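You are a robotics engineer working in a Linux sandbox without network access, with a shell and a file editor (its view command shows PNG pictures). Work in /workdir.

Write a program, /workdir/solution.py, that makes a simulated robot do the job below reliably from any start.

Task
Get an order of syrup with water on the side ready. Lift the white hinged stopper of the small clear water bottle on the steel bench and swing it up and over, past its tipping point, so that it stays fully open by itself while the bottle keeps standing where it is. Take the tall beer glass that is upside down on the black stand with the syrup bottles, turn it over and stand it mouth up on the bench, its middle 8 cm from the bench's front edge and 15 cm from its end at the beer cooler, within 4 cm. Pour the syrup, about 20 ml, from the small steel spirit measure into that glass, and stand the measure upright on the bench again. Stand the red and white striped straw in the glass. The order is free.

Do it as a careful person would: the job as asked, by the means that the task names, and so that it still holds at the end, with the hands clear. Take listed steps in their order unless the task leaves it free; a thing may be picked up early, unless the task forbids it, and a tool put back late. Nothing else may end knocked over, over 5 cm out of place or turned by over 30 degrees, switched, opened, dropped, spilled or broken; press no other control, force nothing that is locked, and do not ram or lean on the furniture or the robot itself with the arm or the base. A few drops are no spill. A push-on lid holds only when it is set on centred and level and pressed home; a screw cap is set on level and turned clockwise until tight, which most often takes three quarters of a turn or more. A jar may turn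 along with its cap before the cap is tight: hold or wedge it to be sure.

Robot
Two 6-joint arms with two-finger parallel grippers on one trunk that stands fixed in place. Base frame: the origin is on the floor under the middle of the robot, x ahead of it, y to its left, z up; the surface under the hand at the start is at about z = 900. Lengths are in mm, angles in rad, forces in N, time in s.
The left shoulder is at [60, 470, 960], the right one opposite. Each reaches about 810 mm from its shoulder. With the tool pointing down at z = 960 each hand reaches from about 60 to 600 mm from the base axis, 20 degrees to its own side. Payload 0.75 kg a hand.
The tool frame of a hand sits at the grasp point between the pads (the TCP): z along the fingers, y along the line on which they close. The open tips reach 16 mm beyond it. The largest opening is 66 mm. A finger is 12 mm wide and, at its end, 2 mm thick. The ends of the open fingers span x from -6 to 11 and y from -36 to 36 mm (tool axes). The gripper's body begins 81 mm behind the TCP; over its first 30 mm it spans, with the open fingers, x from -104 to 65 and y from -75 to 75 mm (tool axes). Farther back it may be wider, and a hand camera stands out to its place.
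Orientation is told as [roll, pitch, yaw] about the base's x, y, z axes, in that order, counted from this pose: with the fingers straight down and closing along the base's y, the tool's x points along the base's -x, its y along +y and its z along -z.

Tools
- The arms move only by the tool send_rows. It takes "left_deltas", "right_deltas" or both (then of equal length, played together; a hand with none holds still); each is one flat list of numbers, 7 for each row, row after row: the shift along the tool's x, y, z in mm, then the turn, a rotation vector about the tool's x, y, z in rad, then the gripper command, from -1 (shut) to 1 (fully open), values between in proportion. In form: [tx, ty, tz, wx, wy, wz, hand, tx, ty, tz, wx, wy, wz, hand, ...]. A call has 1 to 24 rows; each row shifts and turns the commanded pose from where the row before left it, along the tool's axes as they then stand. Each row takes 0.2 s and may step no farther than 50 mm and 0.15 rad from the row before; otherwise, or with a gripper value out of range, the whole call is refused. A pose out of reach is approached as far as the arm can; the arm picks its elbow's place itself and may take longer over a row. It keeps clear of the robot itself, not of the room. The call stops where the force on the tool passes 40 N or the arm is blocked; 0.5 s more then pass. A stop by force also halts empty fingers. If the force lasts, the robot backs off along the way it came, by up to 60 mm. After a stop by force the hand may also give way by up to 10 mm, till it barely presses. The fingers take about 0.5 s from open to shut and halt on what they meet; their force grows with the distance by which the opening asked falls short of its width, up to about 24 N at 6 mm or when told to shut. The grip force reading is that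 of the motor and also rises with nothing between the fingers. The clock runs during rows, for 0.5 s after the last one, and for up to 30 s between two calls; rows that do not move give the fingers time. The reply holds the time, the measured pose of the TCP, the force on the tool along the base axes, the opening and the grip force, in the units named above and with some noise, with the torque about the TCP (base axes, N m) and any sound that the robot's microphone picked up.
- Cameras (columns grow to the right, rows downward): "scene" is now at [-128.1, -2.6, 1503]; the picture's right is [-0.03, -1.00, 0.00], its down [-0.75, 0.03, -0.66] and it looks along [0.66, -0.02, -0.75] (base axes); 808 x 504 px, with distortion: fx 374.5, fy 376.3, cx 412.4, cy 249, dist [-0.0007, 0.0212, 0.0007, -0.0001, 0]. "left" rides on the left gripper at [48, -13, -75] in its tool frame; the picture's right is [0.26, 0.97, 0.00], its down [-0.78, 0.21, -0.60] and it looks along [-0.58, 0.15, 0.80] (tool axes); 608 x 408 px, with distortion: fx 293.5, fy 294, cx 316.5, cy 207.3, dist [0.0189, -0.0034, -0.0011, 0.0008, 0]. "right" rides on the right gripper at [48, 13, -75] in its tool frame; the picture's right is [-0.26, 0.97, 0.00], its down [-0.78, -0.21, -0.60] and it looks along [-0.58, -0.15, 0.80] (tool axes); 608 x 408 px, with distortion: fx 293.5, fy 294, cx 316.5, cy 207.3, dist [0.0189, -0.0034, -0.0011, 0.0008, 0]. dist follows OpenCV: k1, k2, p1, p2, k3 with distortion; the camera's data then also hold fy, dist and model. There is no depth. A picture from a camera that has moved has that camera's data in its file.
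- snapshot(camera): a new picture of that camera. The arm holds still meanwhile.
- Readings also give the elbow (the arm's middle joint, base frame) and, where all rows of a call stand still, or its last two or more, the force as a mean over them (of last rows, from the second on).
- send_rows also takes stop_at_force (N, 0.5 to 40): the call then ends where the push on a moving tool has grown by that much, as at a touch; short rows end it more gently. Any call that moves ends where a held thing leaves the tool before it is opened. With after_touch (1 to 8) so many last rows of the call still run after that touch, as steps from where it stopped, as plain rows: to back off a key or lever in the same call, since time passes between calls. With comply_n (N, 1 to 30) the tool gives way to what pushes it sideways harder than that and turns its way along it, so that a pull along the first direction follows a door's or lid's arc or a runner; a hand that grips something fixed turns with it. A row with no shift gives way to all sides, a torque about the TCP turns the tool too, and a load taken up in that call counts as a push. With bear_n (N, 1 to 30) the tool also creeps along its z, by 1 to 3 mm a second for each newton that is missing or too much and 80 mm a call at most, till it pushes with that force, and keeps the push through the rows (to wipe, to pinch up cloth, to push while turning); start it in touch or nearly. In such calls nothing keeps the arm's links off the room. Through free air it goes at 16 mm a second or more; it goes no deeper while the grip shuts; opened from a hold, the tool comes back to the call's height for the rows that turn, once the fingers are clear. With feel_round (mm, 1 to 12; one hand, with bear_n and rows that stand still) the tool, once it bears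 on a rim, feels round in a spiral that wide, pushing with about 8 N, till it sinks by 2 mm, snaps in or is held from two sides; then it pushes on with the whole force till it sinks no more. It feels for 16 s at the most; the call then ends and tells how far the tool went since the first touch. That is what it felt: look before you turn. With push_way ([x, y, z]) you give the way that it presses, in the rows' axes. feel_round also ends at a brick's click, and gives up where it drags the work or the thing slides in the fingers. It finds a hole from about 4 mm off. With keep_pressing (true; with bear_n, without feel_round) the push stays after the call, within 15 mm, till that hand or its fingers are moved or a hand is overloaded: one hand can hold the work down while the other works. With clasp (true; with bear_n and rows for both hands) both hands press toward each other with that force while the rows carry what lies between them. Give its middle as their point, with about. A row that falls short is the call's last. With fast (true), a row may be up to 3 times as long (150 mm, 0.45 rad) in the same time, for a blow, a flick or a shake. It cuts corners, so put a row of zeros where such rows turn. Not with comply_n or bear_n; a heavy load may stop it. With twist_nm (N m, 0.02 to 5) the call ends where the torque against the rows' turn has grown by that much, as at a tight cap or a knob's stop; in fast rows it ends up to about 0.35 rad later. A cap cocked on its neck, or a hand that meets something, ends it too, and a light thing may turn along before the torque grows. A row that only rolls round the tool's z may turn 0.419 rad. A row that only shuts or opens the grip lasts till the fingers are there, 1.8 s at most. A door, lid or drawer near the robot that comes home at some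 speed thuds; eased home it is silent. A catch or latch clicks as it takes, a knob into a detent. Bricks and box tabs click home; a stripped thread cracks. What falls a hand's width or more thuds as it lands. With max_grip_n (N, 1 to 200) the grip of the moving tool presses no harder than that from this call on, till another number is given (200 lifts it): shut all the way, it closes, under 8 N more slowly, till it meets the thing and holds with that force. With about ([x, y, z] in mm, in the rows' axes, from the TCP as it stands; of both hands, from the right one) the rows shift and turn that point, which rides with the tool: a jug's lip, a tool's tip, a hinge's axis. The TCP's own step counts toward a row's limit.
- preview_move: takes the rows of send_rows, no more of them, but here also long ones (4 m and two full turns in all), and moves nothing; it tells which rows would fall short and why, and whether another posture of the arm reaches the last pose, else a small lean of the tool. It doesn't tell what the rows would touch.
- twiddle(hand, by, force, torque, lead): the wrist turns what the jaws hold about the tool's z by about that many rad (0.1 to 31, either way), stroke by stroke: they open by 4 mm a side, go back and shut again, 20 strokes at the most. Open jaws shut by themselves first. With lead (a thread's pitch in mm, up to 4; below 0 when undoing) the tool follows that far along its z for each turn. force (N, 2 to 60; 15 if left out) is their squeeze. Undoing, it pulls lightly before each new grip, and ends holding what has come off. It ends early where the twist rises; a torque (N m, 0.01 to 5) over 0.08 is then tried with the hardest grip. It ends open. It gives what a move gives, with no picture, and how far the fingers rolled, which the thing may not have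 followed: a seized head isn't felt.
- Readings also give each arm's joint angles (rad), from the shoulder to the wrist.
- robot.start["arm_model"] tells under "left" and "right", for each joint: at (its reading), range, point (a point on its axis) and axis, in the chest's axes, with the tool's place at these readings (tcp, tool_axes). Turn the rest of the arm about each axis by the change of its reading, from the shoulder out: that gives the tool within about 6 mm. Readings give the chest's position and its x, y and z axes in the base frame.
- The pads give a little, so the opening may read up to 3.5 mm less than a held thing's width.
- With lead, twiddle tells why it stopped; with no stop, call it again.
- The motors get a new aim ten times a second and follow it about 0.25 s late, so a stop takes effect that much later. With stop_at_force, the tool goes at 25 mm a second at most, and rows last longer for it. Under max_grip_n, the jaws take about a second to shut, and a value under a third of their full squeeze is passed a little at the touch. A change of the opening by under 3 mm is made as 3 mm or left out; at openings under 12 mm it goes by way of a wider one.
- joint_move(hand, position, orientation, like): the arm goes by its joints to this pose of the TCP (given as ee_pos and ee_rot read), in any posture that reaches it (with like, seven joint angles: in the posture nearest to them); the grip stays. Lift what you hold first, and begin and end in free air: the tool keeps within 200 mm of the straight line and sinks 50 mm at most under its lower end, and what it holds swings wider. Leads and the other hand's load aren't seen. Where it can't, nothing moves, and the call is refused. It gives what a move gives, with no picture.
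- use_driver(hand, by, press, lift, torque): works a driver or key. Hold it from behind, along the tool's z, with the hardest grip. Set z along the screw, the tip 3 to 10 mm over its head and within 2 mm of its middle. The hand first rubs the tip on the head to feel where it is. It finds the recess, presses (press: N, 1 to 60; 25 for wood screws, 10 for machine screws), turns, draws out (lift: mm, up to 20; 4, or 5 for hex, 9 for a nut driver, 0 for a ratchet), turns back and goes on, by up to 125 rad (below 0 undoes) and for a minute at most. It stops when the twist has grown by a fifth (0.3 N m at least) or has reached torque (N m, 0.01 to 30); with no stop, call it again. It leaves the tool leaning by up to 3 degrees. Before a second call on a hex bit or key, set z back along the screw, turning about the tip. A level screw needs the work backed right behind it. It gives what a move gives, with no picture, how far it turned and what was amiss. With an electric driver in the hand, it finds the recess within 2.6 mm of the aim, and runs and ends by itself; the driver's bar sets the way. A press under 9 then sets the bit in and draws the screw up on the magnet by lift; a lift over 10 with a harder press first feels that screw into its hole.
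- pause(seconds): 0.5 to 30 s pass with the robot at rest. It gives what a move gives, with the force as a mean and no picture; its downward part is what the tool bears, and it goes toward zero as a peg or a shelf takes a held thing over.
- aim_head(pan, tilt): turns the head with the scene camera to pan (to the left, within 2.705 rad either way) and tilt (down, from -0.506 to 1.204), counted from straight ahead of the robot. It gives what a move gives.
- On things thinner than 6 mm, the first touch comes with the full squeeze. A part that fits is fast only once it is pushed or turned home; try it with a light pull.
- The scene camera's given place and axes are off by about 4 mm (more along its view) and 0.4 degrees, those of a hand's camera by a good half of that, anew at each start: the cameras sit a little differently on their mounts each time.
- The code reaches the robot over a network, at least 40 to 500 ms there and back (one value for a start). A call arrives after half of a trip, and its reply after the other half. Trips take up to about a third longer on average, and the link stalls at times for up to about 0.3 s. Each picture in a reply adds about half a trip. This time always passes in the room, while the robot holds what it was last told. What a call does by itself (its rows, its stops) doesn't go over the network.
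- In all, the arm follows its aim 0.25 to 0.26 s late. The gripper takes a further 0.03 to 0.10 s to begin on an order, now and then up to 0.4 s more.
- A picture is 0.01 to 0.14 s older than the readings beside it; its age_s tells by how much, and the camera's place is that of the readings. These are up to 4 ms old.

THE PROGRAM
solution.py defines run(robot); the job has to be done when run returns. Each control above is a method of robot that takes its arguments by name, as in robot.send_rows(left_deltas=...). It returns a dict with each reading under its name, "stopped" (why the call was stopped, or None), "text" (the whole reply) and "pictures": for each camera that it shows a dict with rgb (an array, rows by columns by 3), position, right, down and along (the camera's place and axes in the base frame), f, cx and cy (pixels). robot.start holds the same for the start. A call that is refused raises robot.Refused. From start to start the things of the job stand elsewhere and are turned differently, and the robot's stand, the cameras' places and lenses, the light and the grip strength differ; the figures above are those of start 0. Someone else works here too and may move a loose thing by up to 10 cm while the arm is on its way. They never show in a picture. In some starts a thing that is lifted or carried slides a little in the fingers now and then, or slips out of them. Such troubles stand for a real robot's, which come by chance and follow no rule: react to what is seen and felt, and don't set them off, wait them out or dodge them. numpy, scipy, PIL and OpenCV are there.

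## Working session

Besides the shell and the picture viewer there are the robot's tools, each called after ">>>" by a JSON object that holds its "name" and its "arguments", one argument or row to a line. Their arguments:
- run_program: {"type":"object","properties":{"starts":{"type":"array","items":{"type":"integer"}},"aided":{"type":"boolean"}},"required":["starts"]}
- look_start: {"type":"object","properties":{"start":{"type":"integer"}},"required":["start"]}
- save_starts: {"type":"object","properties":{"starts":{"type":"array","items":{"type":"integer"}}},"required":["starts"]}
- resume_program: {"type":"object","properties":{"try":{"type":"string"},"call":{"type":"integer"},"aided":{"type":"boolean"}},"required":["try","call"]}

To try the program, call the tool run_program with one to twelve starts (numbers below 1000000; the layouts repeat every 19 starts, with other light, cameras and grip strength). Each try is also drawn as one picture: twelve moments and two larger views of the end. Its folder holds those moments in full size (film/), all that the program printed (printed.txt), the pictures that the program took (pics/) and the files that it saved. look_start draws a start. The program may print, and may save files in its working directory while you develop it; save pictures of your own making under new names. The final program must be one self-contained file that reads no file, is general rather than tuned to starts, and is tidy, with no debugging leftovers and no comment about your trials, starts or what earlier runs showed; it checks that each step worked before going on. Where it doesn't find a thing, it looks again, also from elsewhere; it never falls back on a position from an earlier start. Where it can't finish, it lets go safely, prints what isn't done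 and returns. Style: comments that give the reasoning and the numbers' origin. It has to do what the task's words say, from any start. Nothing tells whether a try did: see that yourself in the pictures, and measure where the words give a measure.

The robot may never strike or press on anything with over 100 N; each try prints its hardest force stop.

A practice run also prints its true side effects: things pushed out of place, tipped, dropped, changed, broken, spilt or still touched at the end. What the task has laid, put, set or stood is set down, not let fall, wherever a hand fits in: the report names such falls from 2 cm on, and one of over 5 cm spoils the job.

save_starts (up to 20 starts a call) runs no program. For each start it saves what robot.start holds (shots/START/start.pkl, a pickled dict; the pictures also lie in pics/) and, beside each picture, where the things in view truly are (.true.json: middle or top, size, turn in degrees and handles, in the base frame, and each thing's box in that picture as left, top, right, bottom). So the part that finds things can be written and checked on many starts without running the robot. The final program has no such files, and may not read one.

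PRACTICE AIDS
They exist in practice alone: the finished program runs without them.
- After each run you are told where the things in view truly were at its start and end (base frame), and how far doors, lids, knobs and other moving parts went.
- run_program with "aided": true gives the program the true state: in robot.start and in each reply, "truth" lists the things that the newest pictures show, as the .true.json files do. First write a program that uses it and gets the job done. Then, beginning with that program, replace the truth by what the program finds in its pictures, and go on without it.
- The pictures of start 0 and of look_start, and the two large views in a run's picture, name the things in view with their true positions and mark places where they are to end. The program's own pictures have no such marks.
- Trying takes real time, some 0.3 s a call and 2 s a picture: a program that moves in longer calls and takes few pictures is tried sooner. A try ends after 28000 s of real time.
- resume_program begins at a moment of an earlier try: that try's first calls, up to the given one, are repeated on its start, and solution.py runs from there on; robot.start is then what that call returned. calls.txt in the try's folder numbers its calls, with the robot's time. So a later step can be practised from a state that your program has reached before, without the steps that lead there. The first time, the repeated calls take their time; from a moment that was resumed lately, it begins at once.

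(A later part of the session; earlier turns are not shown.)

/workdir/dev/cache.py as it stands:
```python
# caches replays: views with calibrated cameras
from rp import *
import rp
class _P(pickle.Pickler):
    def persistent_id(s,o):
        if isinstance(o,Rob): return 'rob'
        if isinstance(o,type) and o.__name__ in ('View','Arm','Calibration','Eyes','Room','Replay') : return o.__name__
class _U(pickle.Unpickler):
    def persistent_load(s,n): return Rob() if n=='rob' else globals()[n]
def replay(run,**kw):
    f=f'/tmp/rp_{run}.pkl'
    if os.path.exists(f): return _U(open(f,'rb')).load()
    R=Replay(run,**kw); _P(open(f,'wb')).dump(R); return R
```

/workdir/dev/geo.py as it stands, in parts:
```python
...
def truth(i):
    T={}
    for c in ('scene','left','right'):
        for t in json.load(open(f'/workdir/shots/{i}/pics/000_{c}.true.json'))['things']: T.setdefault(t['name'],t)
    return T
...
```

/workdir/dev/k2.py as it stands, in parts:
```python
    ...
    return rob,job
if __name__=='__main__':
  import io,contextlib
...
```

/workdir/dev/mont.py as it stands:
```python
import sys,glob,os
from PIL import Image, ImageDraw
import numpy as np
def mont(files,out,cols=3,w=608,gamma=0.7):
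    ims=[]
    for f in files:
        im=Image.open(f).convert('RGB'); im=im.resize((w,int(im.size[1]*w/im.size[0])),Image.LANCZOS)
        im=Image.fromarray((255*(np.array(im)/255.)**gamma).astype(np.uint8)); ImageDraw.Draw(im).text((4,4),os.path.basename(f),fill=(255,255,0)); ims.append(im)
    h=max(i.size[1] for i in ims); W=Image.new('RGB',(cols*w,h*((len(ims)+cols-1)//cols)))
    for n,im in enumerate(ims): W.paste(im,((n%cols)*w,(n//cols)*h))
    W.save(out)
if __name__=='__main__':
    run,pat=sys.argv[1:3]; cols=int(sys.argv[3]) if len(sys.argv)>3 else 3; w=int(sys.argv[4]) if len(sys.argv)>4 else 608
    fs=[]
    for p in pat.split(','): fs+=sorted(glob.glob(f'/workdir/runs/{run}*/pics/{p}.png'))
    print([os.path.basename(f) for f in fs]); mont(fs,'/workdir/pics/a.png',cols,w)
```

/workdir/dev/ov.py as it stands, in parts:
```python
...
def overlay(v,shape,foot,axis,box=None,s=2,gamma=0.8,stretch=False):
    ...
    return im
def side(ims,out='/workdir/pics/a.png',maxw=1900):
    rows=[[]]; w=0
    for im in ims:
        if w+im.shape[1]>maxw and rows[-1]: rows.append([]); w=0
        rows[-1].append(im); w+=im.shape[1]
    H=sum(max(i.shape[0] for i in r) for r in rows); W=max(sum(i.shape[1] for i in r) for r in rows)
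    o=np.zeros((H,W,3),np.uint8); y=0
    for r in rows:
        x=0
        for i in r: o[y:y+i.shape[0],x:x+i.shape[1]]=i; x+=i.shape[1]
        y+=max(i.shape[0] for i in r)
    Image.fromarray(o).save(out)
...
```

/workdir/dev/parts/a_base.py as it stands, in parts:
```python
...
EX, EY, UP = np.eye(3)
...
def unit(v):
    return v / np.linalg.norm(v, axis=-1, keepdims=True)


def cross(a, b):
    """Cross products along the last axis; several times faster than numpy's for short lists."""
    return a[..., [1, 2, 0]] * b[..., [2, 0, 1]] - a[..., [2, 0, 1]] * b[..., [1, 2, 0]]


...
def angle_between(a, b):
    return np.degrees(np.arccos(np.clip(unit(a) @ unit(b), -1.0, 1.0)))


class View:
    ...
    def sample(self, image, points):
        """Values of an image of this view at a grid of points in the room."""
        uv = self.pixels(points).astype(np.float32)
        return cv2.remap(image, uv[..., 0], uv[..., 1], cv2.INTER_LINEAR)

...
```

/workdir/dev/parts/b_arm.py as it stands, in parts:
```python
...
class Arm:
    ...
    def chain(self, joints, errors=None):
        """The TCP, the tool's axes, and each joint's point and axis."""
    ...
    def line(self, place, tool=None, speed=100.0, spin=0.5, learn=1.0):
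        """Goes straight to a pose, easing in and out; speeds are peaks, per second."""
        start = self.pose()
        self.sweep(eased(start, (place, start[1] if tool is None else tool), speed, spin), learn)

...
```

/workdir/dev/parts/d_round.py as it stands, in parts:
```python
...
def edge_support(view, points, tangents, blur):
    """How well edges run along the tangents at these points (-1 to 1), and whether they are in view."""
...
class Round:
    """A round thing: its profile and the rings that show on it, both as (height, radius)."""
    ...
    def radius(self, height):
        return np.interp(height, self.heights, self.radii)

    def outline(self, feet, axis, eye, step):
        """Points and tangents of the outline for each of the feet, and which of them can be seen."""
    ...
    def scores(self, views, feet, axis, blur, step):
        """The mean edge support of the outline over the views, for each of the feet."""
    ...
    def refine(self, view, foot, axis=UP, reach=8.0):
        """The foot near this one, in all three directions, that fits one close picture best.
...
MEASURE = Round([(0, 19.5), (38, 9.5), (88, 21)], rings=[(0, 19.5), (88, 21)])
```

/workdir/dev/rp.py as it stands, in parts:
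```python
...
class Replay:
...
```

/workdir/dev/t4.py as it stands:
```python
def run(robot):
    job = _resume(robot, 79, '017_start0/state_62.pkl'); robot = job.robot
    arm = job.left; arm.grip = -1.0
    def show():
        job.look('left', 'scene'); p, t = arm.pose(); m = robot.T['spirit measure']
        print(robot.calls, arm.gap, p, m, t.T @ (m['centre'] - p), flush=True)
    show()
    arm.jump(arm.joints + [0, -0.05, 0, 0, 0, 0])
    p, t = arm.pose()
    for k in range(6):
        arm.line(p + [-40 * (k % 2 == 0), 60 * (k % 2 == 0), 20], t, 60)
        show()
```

```bash
cd /workdir/dev; ls /workdir/runs/018_start0/pics | grep png | tr '\n' ' '; cat > h4.py <<'E'
from ov import *
import glob
fs=['/workdir/runs/017_start0/pics/099_left.png']+sorted(glob.glob('/workdir/runs/018_start0/pics/*_left.png'))[-2:-1]
for r in ('3','9','18'):
    R=replay('017_start'+r)
    vs=[v for v in R.views if v.name=='left' and 18<v.gap<26]
    print(r,[v.file for v in vs])
    fs+=[f'/workdir/runs/{R.run}/pics/{v.file}' for v in vs[:1]+vs[-5:-4]]
import mont; mont.mont(fs,'/workdir/pics/a.png',3,608,0.7)
E
python3 h4.py | grep -v match
```

```text
106_left.png 107_scene.png 110_left.png 111_scene.png 113_left.png 114_scene.png 116_left.png 117_scene.png 119_left.png 120_scene.png 122_left.png 123_scene.png 125_left.png 126_scene.png 3 ['139_left.png', '143_left.png', '146_left.png', '149_left.png', '152_left.png', '155_left.png']
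9 ['108_left.png', '178_left.png', '183_left.png', '186_left.png', '189_left.png', '192_left.png', '195_left.png']
18 ['143_left.png', '150_left.png', '153_left.png', '156_left.png', '159_left.png', '162_left.png']
```

View /workdir/pics/a.png

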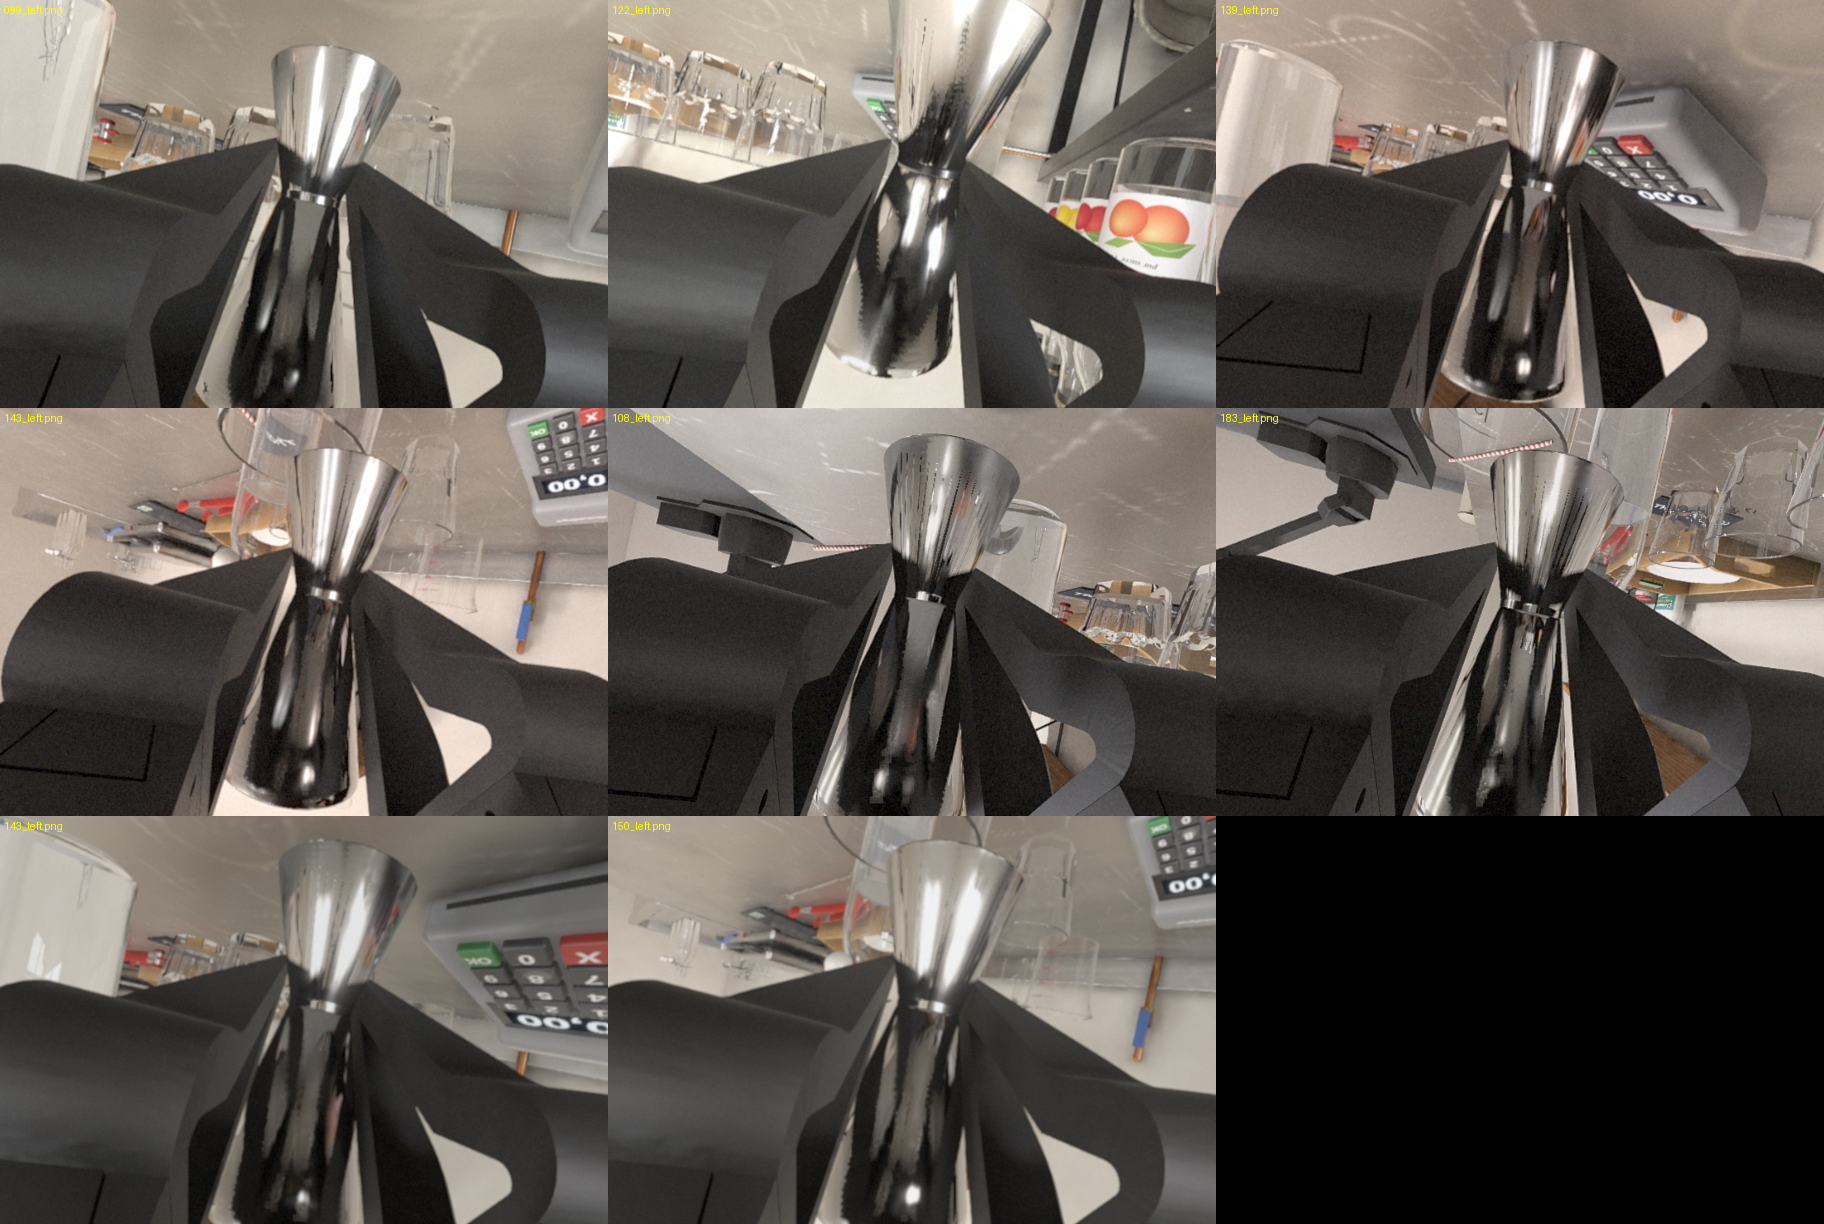

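```bash
cd /workdir/dev; cat off.py; cat > h5.py <<'E'
from ov import *
np.set_printoptions(precision=2,suppress=True,linewidth=200)
def tool_of(R,v):
    a=R.arms[v.name]; return a.chain(v.joints+a.offset)[:2]
def data():
    out=[]
    for r in ('0','3','9','18'):
        R=replay('017_start'+r)
        for v in R.views:
            t=v.truth.get('spirit measure')
            if v.name=='left' and t and t['tilt']<3:
                p,T=tool_of(R,v); c=np.array(t['centre'],float)
                if np.linalg.norm(c-p)<62 and v.gap<60: v.tcp,v.tool=p,T; v.run=r; out.append(v)
    return out
if __name__=='__main__':
    ims=[]
    for v in data():
        c=np.array(v.truth['spirit measure']['centre'],float); foot=c-44*UP
        f,s=MEASURE.refine(v,foot,UP,14); f,s=MEASURE.refine(v,f,UP,5)
        print(v.run,v.file,v.gap,f-foot,round(s,2),v.tool.T@(f+38*UP-v.tcp))
        ims.append(overlay(v,MEASURE,f,UP,s=2))
    side(ims)
E
python3 h5.py | grep -v match
```

```text
# offline harness
import glob,pickle,sys,time
src=''.join(open(f).read() for f in sorted(glob.glob('/workdir/dev/parts/*.py')))
exec(compile(src,'solution','exec'))
from geo import start,truth,loadpic,crop
from PIL import Image
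np.set_printoptions(precision=2,suppress=True,linewidth=200)
class Fake:
    Refused=RuntimeError
    def __init__(s,i): s.start=start(i)
def corner_of(i):
    bx,by,_=truth(i%19)['steel work bench']['top']; return np.array([bx-360,by+750,900.])
0 091_left.png 54.0 [ 3.82 -5.43 -0.19] 0.53 [-2.79 -1.59 50.92]
0 099_left.png 24.6 [ 15.46 -15.82  -7.31] 0.4 [-6.51 -0.36 20.03]
3 134_left.png 53.6 [10.3  -6.84 -3.39] 0.47 [ 2.26  0.87 57.14]
3 139_left.png 22.6 [-9.15 -3.77  2.6 ] 0.34 [  3.58 -12.57 -11.73]
3 143_left.png 22.6 [-4.24 -0.5  -6.04] 0.37 [10.35 -7.59 -5.34]
9 102_left.png 54.0 [-7.88  0.79 -2.74] 0.59 [ 0.85 -0.66 54.67]
9 108_left.png 21.8 [-5.15 -8.23 -7.  ] 0.41 [-0.36  3.95  9.5 ]
9 172_left.png 53.8 [-8.11  0.91 -2.44] 0.57 [-0.2  -0.77 55.12]
9 178_left.png 23.8 [-0.01  6.49 -2.54] 0.4 [ 1.39  7.95 -5.82]
9 183_left.png 23.8 [  0.19 -26.38  20.21] 0.44 [-36.56   7.63   6.7 ]
18 138_left.png 53.9 [ 1.22  1.32 -3.87] 0.59 [ 2.26  3.93 52.6 ]
18 143_left.png 21.4 [ 12.99 -16.08 -13.2 ] 0.38 [-3.69 -1.69 22.87]
18 150_left.png 21.4 [-6.77 -4.18  2.82] 0.4 [-2.44 -8.43 -4.46]
```

View /workdir/pics/a.png

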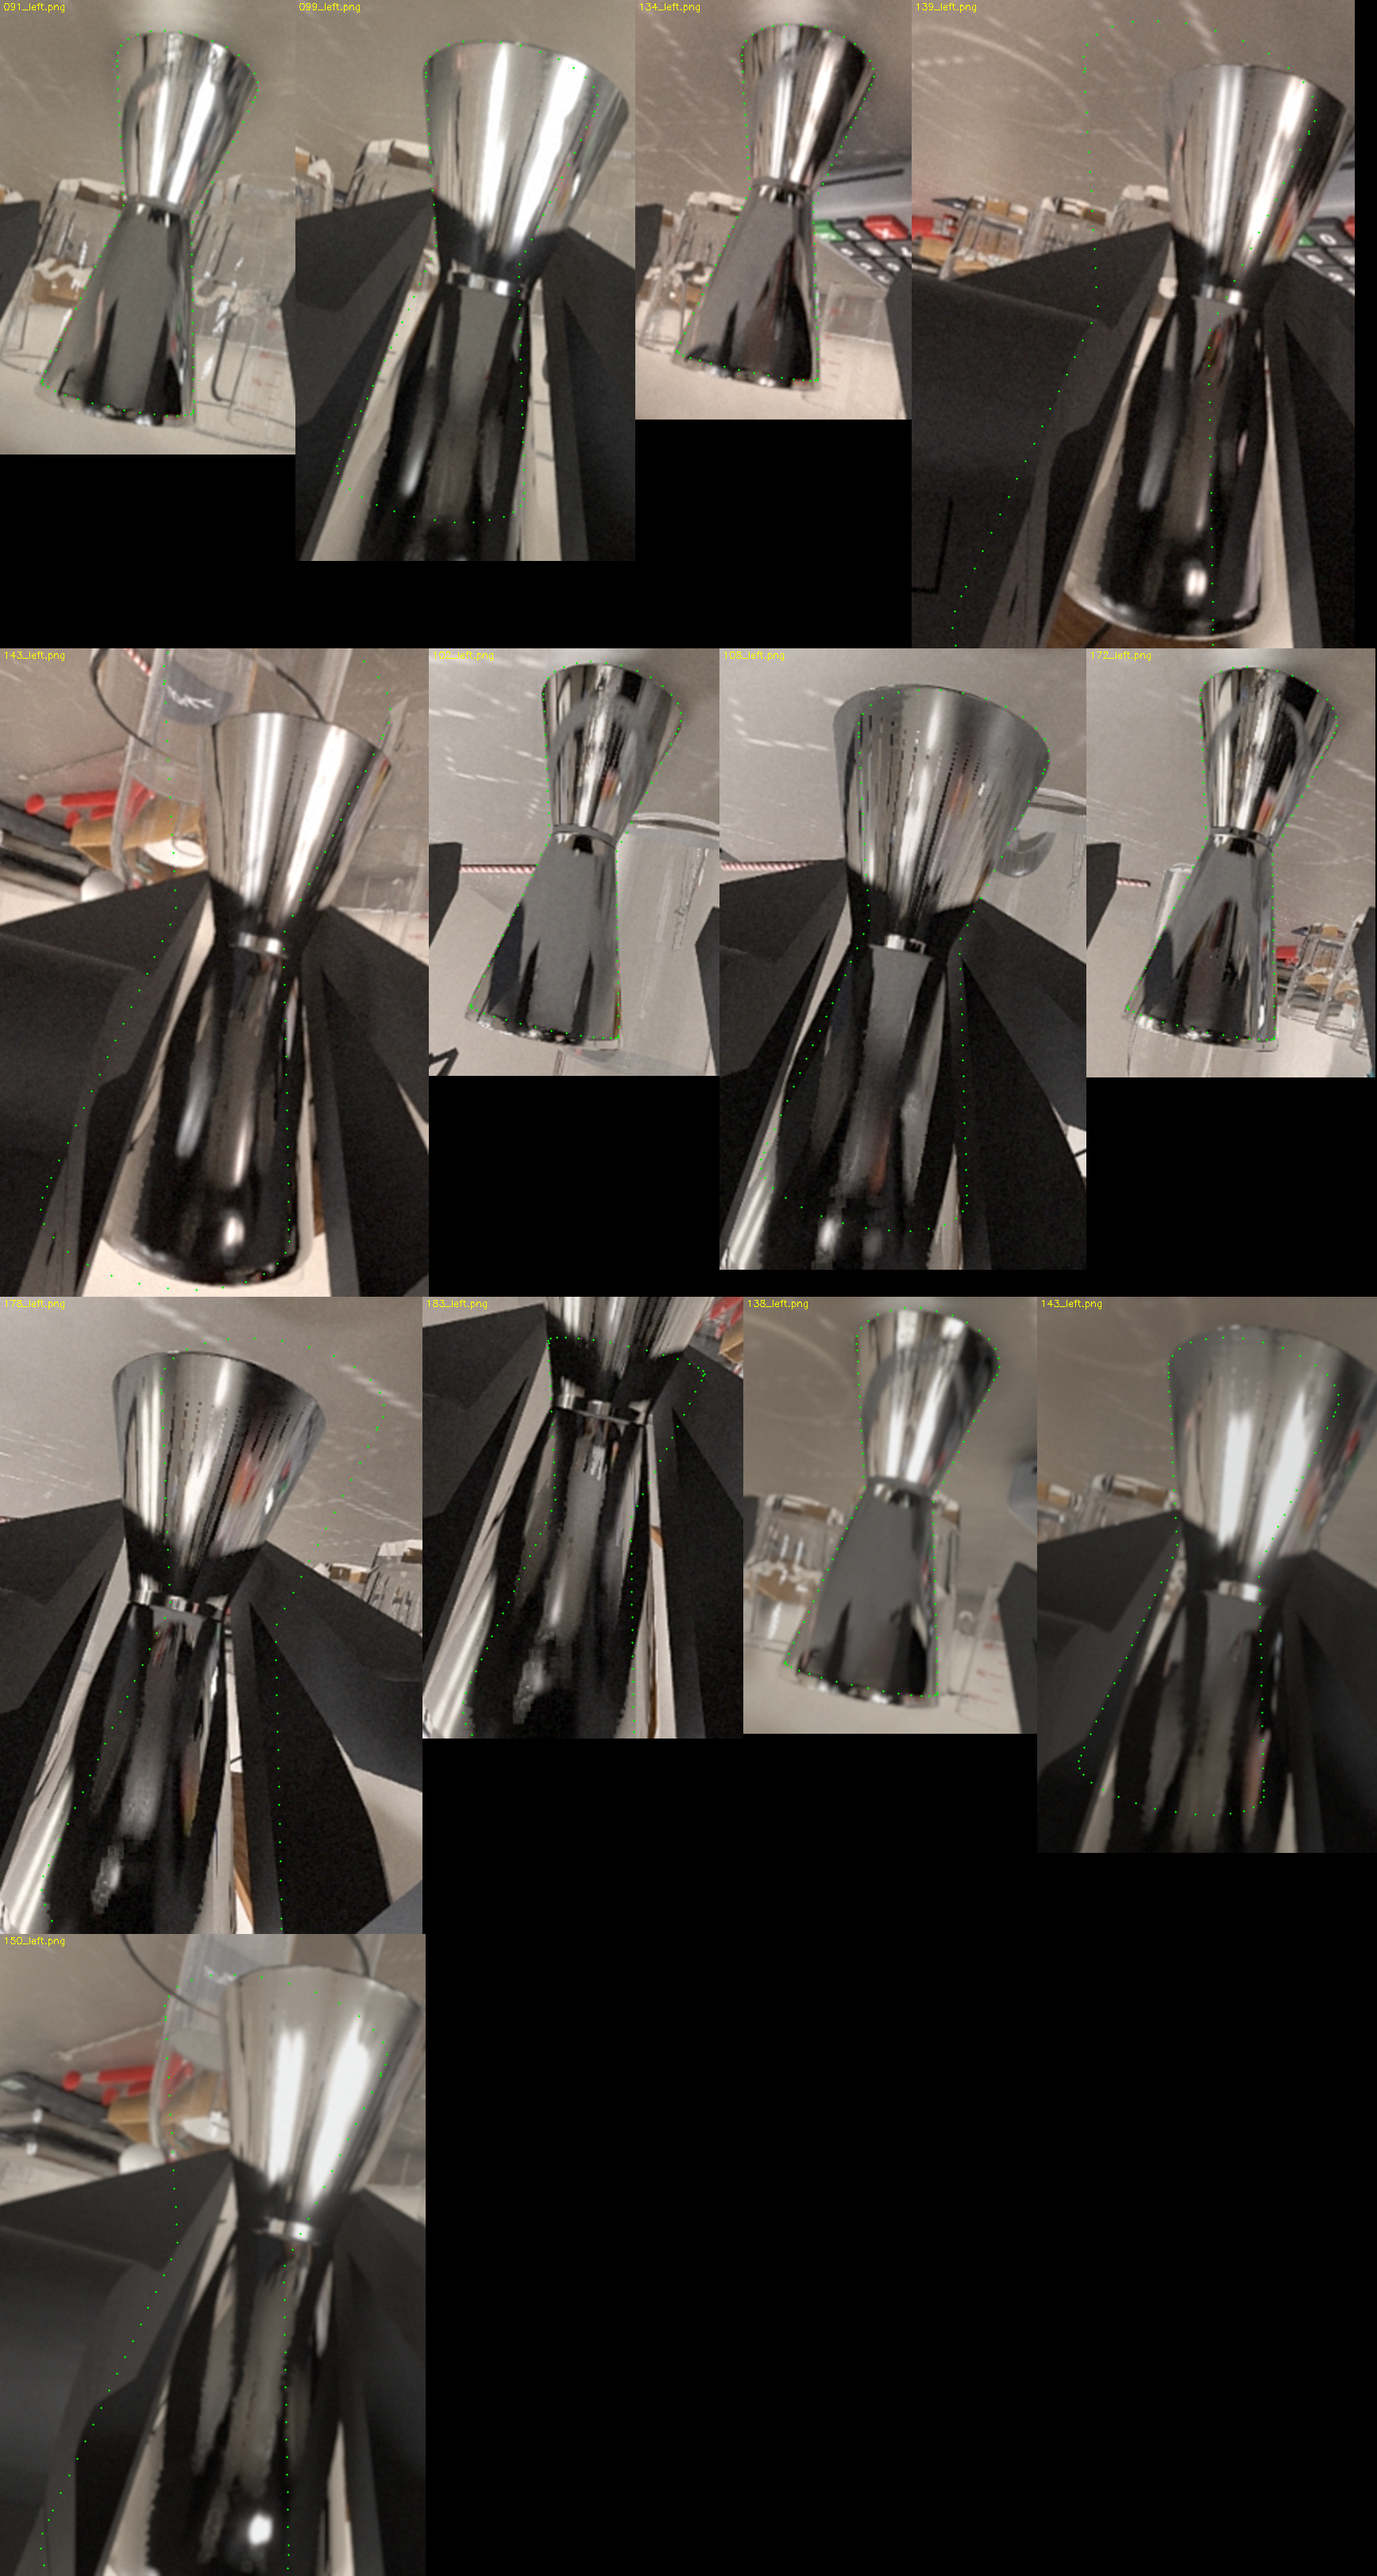

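```bash
cd /workdir/dev; cat > h6.py <<'E'
from h5 import *
D=data()
ims=[]
for v in D:
    if v.gap<40 or v.run=='18': continue
    c=np.array(v.truth['spirit measure']['centre'],float); foot=c-44*UP
    f,s=MEASURE.refine(v,foot,UP,14); f,s=MEASURE.refine(v,f,UP,5)
    t=unit((v.place-f)*[1,1,0]); a=cross(UP,t)
    A,H=np.meshgrid(np.arange(-28,28,1/9),np.arange(100,-14,-1/9))
    im=v.sample(v.rgb,f+A[...,None]*a+H[...,None]*UP); im=(255*(im/255.)**0.7).astype(np.uint8)
    for h in range(-10,100,10): cv2.line(im,(0,int((100-h)*9)),(30,int((100-h)*9)),(0,255,0)); cv2.putText(im,str(h),(32,int((100-h)*9)+4),0,.4,(255,255,0),1)
    for x in range(-20,21,10): cv2.line(im,(int((x+28)*9),0),(int((x+28)*9),30),(0,255,0))
    print(v.place-f); ims.append(im)
side(ims,maxw=2100)
E
python3 h6.py | grep -v match
```

```text
[-104.54   74.83   67.88]
[-99.99  94.44  77.1 ]
[ 11.5  130.93  74.52]
[-10.66 131.86  74.31]
```

View /workdir/pics/a.png

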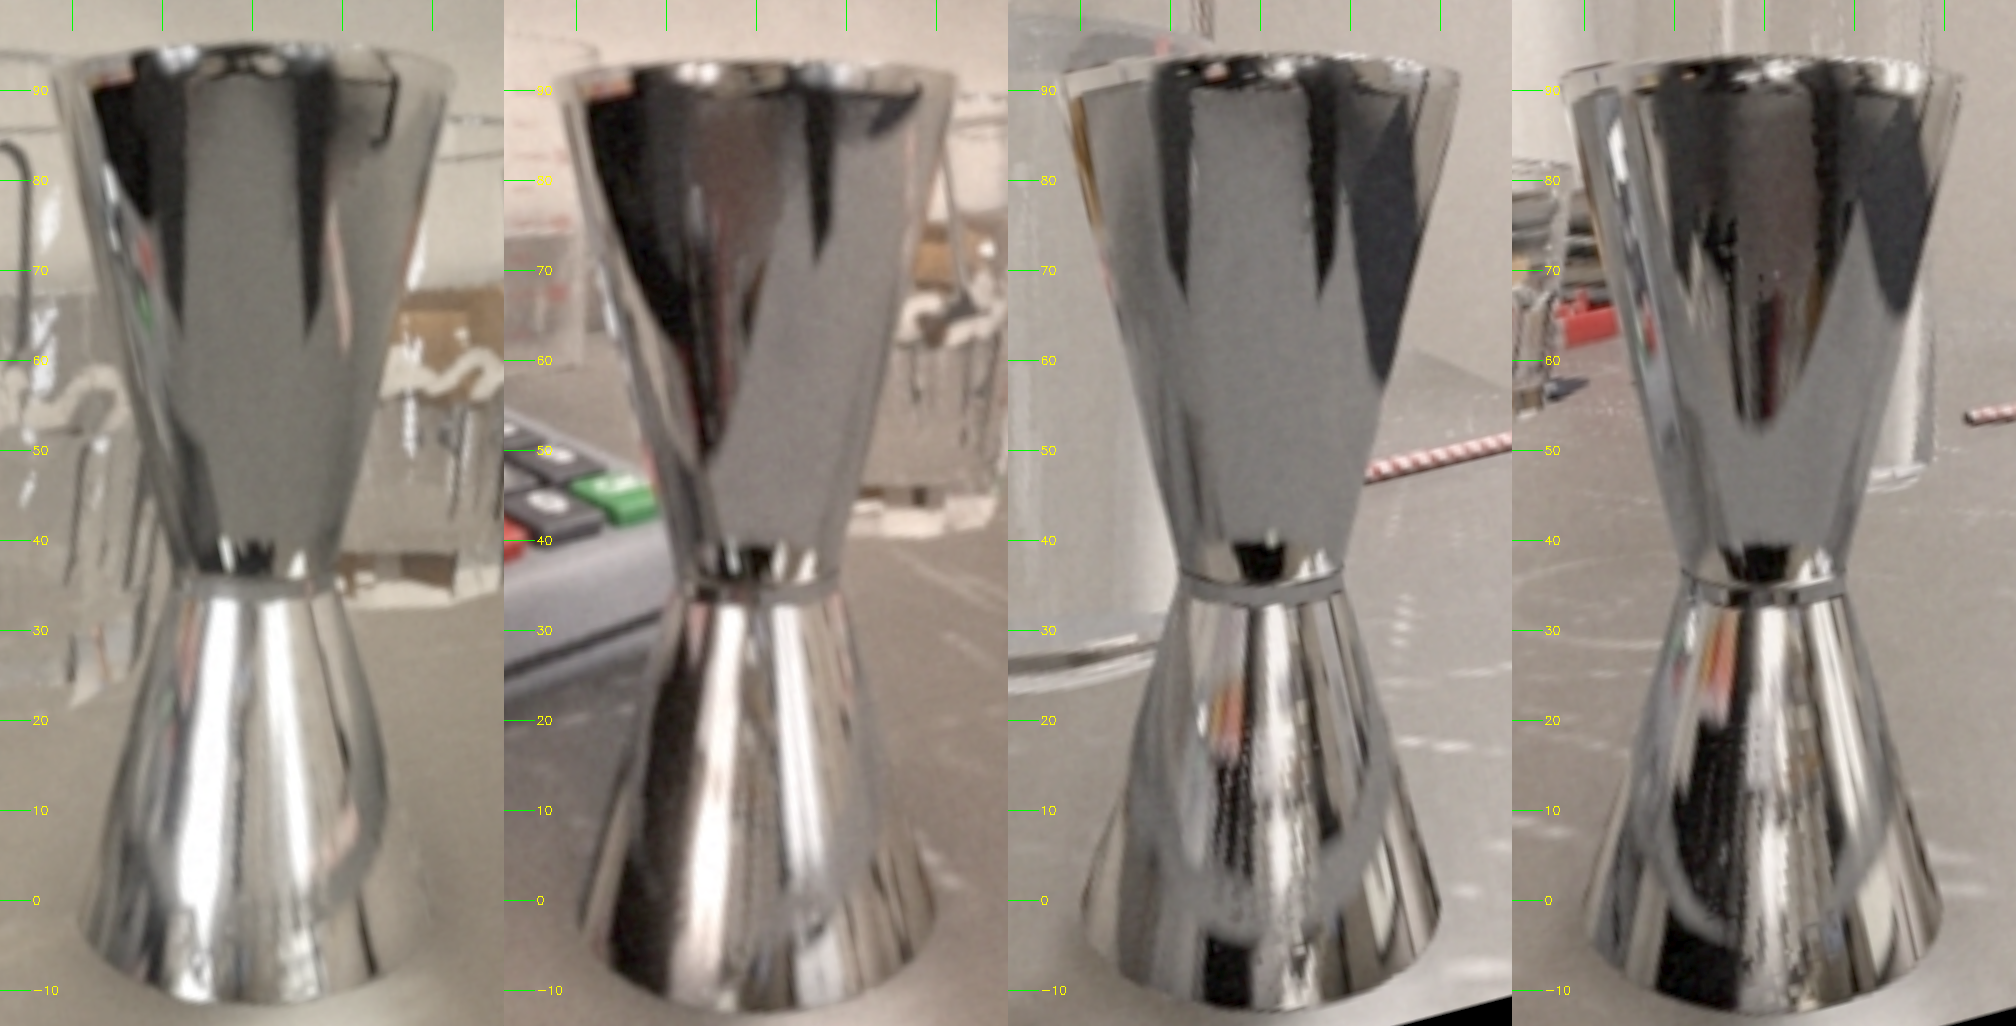

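```bash
cd /workdir/dev; cat > h7.py <<'E'
from h5 import *
D=[v for v in data() if v.gap>40]
def model(p):
    r0,h1,h2,h3,rw,hb,rt=p
    prof=[(0,r0),(h1,rw),(h2+1,rw),(88,rt)]
    m=Round(prof,[]); m.rings=[(h,float(m.radius(h))) for h in (0,h1,h2,h3,hb,88)]
    return m
p=np.array([18.8,34.8,36.6,40.6,8.9,85,21.0])
feet=[]
for v in D:
    c=np.array(v.truth['spirit measure']['centre'],float); foot=c-44*UP
    f,s=model(p).refine(v,foot,UP,14); f,s=model(p).refine(v,f,UP,5); feet.append(f); print(f-foot,s)
for it in range(4):
    fit=minimize(lambda q:-sum(model(q).scores([v],f[None],UP,0.7,1.0)[0] for v,f in zip(D,feet)),p,method='Nelder-Mead',options=dict(initial_simplex=np.vstack([p,p+0.4*np.eye(7)]),xatol=.02)); p=fit.x
    m=model(p)
    for i,v in enumerate(D):
        feet[i]=minimize(lambda q:-m.scores([v],q[None],UP,0.7,1.0)[0],feet[i],method='Nelder-Mead',options=dict(initial_simplex=np.vstack([feet[i],feet[i]+.7*np.eye(3)]),xatol=.02)).x
    print(p,-fit.fun/len(D))
for v,f in zip(D,feet): print(v.run,f,v.tool.T@(f+37*UP-v.tcp))
side([overlay(v,m,f,UP,s=3) for v,f in zip(D,feet)],maxw=2400)
E
python3 h7.py | grep -v match
```

```text
[ 0.27 -2.98  1.97] 0.38626309145953436
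[ 6.82 -3.51 -0.96] 0.34259495378542404
[-7.76  5.26  0.04] 0.449308225185554
[-8.74  5.41  0.04] 0.40498872857877205
[-1.93  3.88 -1.19] 0.4284359269011448
[18.76 36.03 36.   40.73  8.55 85.16 21.4 ] 0.46502422506336727
[18.76 36.06 36.06 41.1   8.57 85.21 21.48] 0.4751970630418322
[18.78 36.12 36.13 41.35  8.6  85.23 21.49] 0.4765848192189709
[18.78 36.12 36.13 41.38  8.6  85.23 21.49] 0.4770069286187348
0 [501.4   19.92 901.94] [-1.28 -1.96 46.92]
3 [541.78 257.42 899.06] [ 3.87  0.26 52.43]
9 [455.32  69.99 899.67] [ 2.14 -1.18 50.46]
9 [488.51 210.27 899.8 ] [ 1.35 -1.16 50.86]
18 [589.95 157.94 898.68] [ 3.41  3.08 48.36]
```

```bash
cd /workdir/dev; cat > h8.py <<'E'
from h5 import *
import copy
def held_data():
    out=[]
    for r in ('017_start0','017_start3','017_start9','017_start18','018_start0'):
        R=replay(r) if r[:3]=='017' else Replay(r,calibrate=False,base=replay('017_start0'))
        for v in R.views:
            if v.name=='left' and 15<v.gap<28:
                v.tcp,v.tool=tool_of(R,v); v.run=r; out.append(v)
    return out
M=Round([(0,18.8),(36,8.7),(37,8.7),(88,21.5)],[(0,18.8),(36,8.7),(85,20.7),(88,21.5)])
def parts_scores(v,waist,axis,blur):
    # waist (n,3), axis (3,) world
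    feet=waist-37*axis
    sight=v.place-feet; rise=sight@axis; toward=unit(sight-rise[:,None]*axis); aside=cross(axis,toward)
    out=[]
    for h,r,span in ((0,18.8,1.3),(34.5,9,.9),(36.2,8.7,.9),(85.2,20.7,1.1),(88,21.5,1.1)):
        a=np.linspace(-span,span,15)[:,None]
        o=np.cos(a)*toward[:,None]+np.sin(a)*aside[:,None]
        s,seen=edge_support(v,feet[:,None]+h*axis+r*o,cross(axis,o),blur); out.append((s.mean(1),seen.mean(1)))
    p,t,sh=Round(M.heights[:2,None]*[1,0]+M.radii[:2,None]*[0,1],[]).outline(feet,axis,v.place,3.0)
    s,seen=edge_support(v,p,t,blur); out.append((s.mean(1),seen.mean(1)))
    return np.array(out)
def fit(v,W=np.array([1,.5,.5,.5,1,1.])):
    best=(-9,)
    x,z=np.meshgrid(np.arange(-14,14,.5),np.arange(-16,16,1.0)); loc=np.c_[x.ravel(),0*x.ravel(),z.ravel()]
    for pitch in np.arange(-10,55,1.5):
        axis=v.tool@np.array([-np.cos(np.radians(pitch)),0,-np.sin(np.radians(pitch))])
        P=parts_scores(v,v.tcp+loc@v.tool.T,axis,1.0)
        s=W@P[:,0]/W.sum()
        i=s.argmax()
        if s[i]>best[0]: best=s[i],pitch,loc[i],axis,P[:,0,i]
    return best
if __name__=='__main__':
    ims=[]
    for v in held_data():
        s,pitch,loc,axis,P=fit(v)
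        print(v.run,v.file,v.gap,'%.2f'%s,pitch,loc,P,'tilt',round(angle_between(axis,UP)),v.truth['spirit measure']['tilt'],flush=True)
        ims.append(overlay(v,M,v.tcp+v.tool@loc-37*axis,axis,box=(190,0,460,408),s=1))
    side(ims)
E
python3 h8.py | grep -v match
```

```text
017_start0 099_left.png 24.6 0.21 32.0 [-2.5 -0.   1. ] [ 0.65 -0.5   0.16 -0.    0.05  0.43] tilt 4 1
017_start3 139_left.png 22.6 0.21 44.0 [2.5 0.  1. ] [ 0.35 -0.16  0.13  0.04  0.24  0.34] tilt 8 0
017_start3 143_left.png 22.6 0.23 36.5 [1.5 0.  0. ] [ 0.28 -0.13  0.02  0.24  0.45  0.24] tilt 1 0
017_start3 146_left.png 22.6 0.23 38.0 [2. 0. 0.] [ 0.39  0.19 -0.18  0.18  0.33  0.21] tilt 28 30
017_start3 149_left.png 22.6 0.21 33.5 [1.5 0.  2. ] [ 0.59  0.12 -0.41 -0.15  0.34  0.26] tilt 52 50
017_start3 152_left.png 22.3 0.25 36.5 [2. 0. 0.] [ 0.45  0.   -0.13  0.22  0.31  0.33] tilt 69 69
017_start3 155_left.png 22.3 0.20 36.5 [2. 0. 0.] [ 0.35  0.1  -0.05  0.06  0.26  0.23] tilt 114 115
017_start9 108_left.png 21.8 0.30 30.5 [ 1.  0. -1.] [ 0.67 -0.01  0.24  0.12  0.04  0.45] tilt 6 1
017_start9 178_left.png 23.8 0.25 33.5 [-1.5 -0.  -4. ] [ 0.71 -0.26  0.29 -0.03  0.    0.42] tilt 3 0
017_start9 183_left.png 23.8 0.19 33.5 [-1.5 -0.  -4. ] [ 0.41 -0.25  0.4  -0.01  0.    0.35] tilt 2 0
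017_start9 186_left.png 23.8 0.27 33.5 [-1.5 -0.  -4. ] [ 0.6   0.12  0.45 -0.03  0.    0.34] tilt 32 30
017_start9 189_left.png 23.6 0.22 36.5 [-1. -0. -5.] [0.49 0.2  0.14 0.   0.   0.32] tilt 50 50
017_start9 192_left.png 23.6 0.28 33.5 [-1.5 -0.  -4. ] [ 0.61  0.11  0.32 -0.    0.    0.45] tilt 72 70
017_start9 195_left.png 23.6 0.24 33.5 [-1.5 -0.  -4. ] [ 0.63 -0.33  0.31 -0.01  0.    0.45] tilt 117 115
017_start18 143_left.png 21.4 0.21 36.5 [ 2.5  0.  -4. ] [ 0.48 -0.08  0.14  0.    0.    0.44] tilt 1 0
017_start18 150_left.png 21.4 0.17 30.5 [1.5 0.  0. ] [ 0.4   0.07 -0.09  0.02  0.02  0.34] tilt 5 0
017_start18 153_left.png 21.4 0.21 35.0 [2. 0. 2.] [ 0.53 -0.09  0.27 -0.12 -0.02  0.39] tilt 30 30
017_start18 156_left.png 21.3 0.21 36.5 [ 2.5  0.  -4. ] [ 0.61 -0.1   0.03  0.    0.    0.39] tilt 49 50
017_start18 159_left.png 21.1 0.25 36.5 [ 2.5  0.  -4. ] [ 0.77 -0.1   0.    0.    0.    0.42] tilt 69 70
017_start18 162_left.png 21.1 0.16 30.5 [1.5 0.  4. ] [ 0.54 -0.23  0.25  0.02 -0.06  0.22] tilt 119 115
018_start0 106_left.png 22.5 0.28 15.5 [ 9.5  0.  -1. ] [0.2  0.42 0.08 0.25 0.36 0.3 ] tilt 21 18
018_start0 110_left.png 22.5 0.20 15.5 [ 9.5  0.  -1. ] [0.13 0.23 0.09 0.15 0.3  0.22] tilt 19 16
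018_start0 113_left.png 22.5 0.25 17.0 [10.  0.  0.] [ 0.19 -0.01  0.44  0.08  0.24  0.43] tilt 17 16
018_start0 116_left.png 22.5 0.20 15.5 [ 9.5  0.  -1. ] [0.15 0.23 0.06 0.14 0.31 0.23] tilt 19 17
018_start0 119_left.png 22.5 0.25 15.5 [ 9.5  0.  -1. ] [0.09 0.36 0.15 0.19 0.39 0.29] tilt 19 17
018_start0 122_left.png 22.5 0.20 15.5 [ 9.5  0.  -1. ] [0.15 0.2  0.1  0.17 0.32 0.22] tilt 19 17
018_start0 125_left.png 22.5 0.25 15.5 [ 9.5  0.  -1. ] [0.09 0.35 0.12 0.18 0.39 0.3 ] tilt 19 17
```

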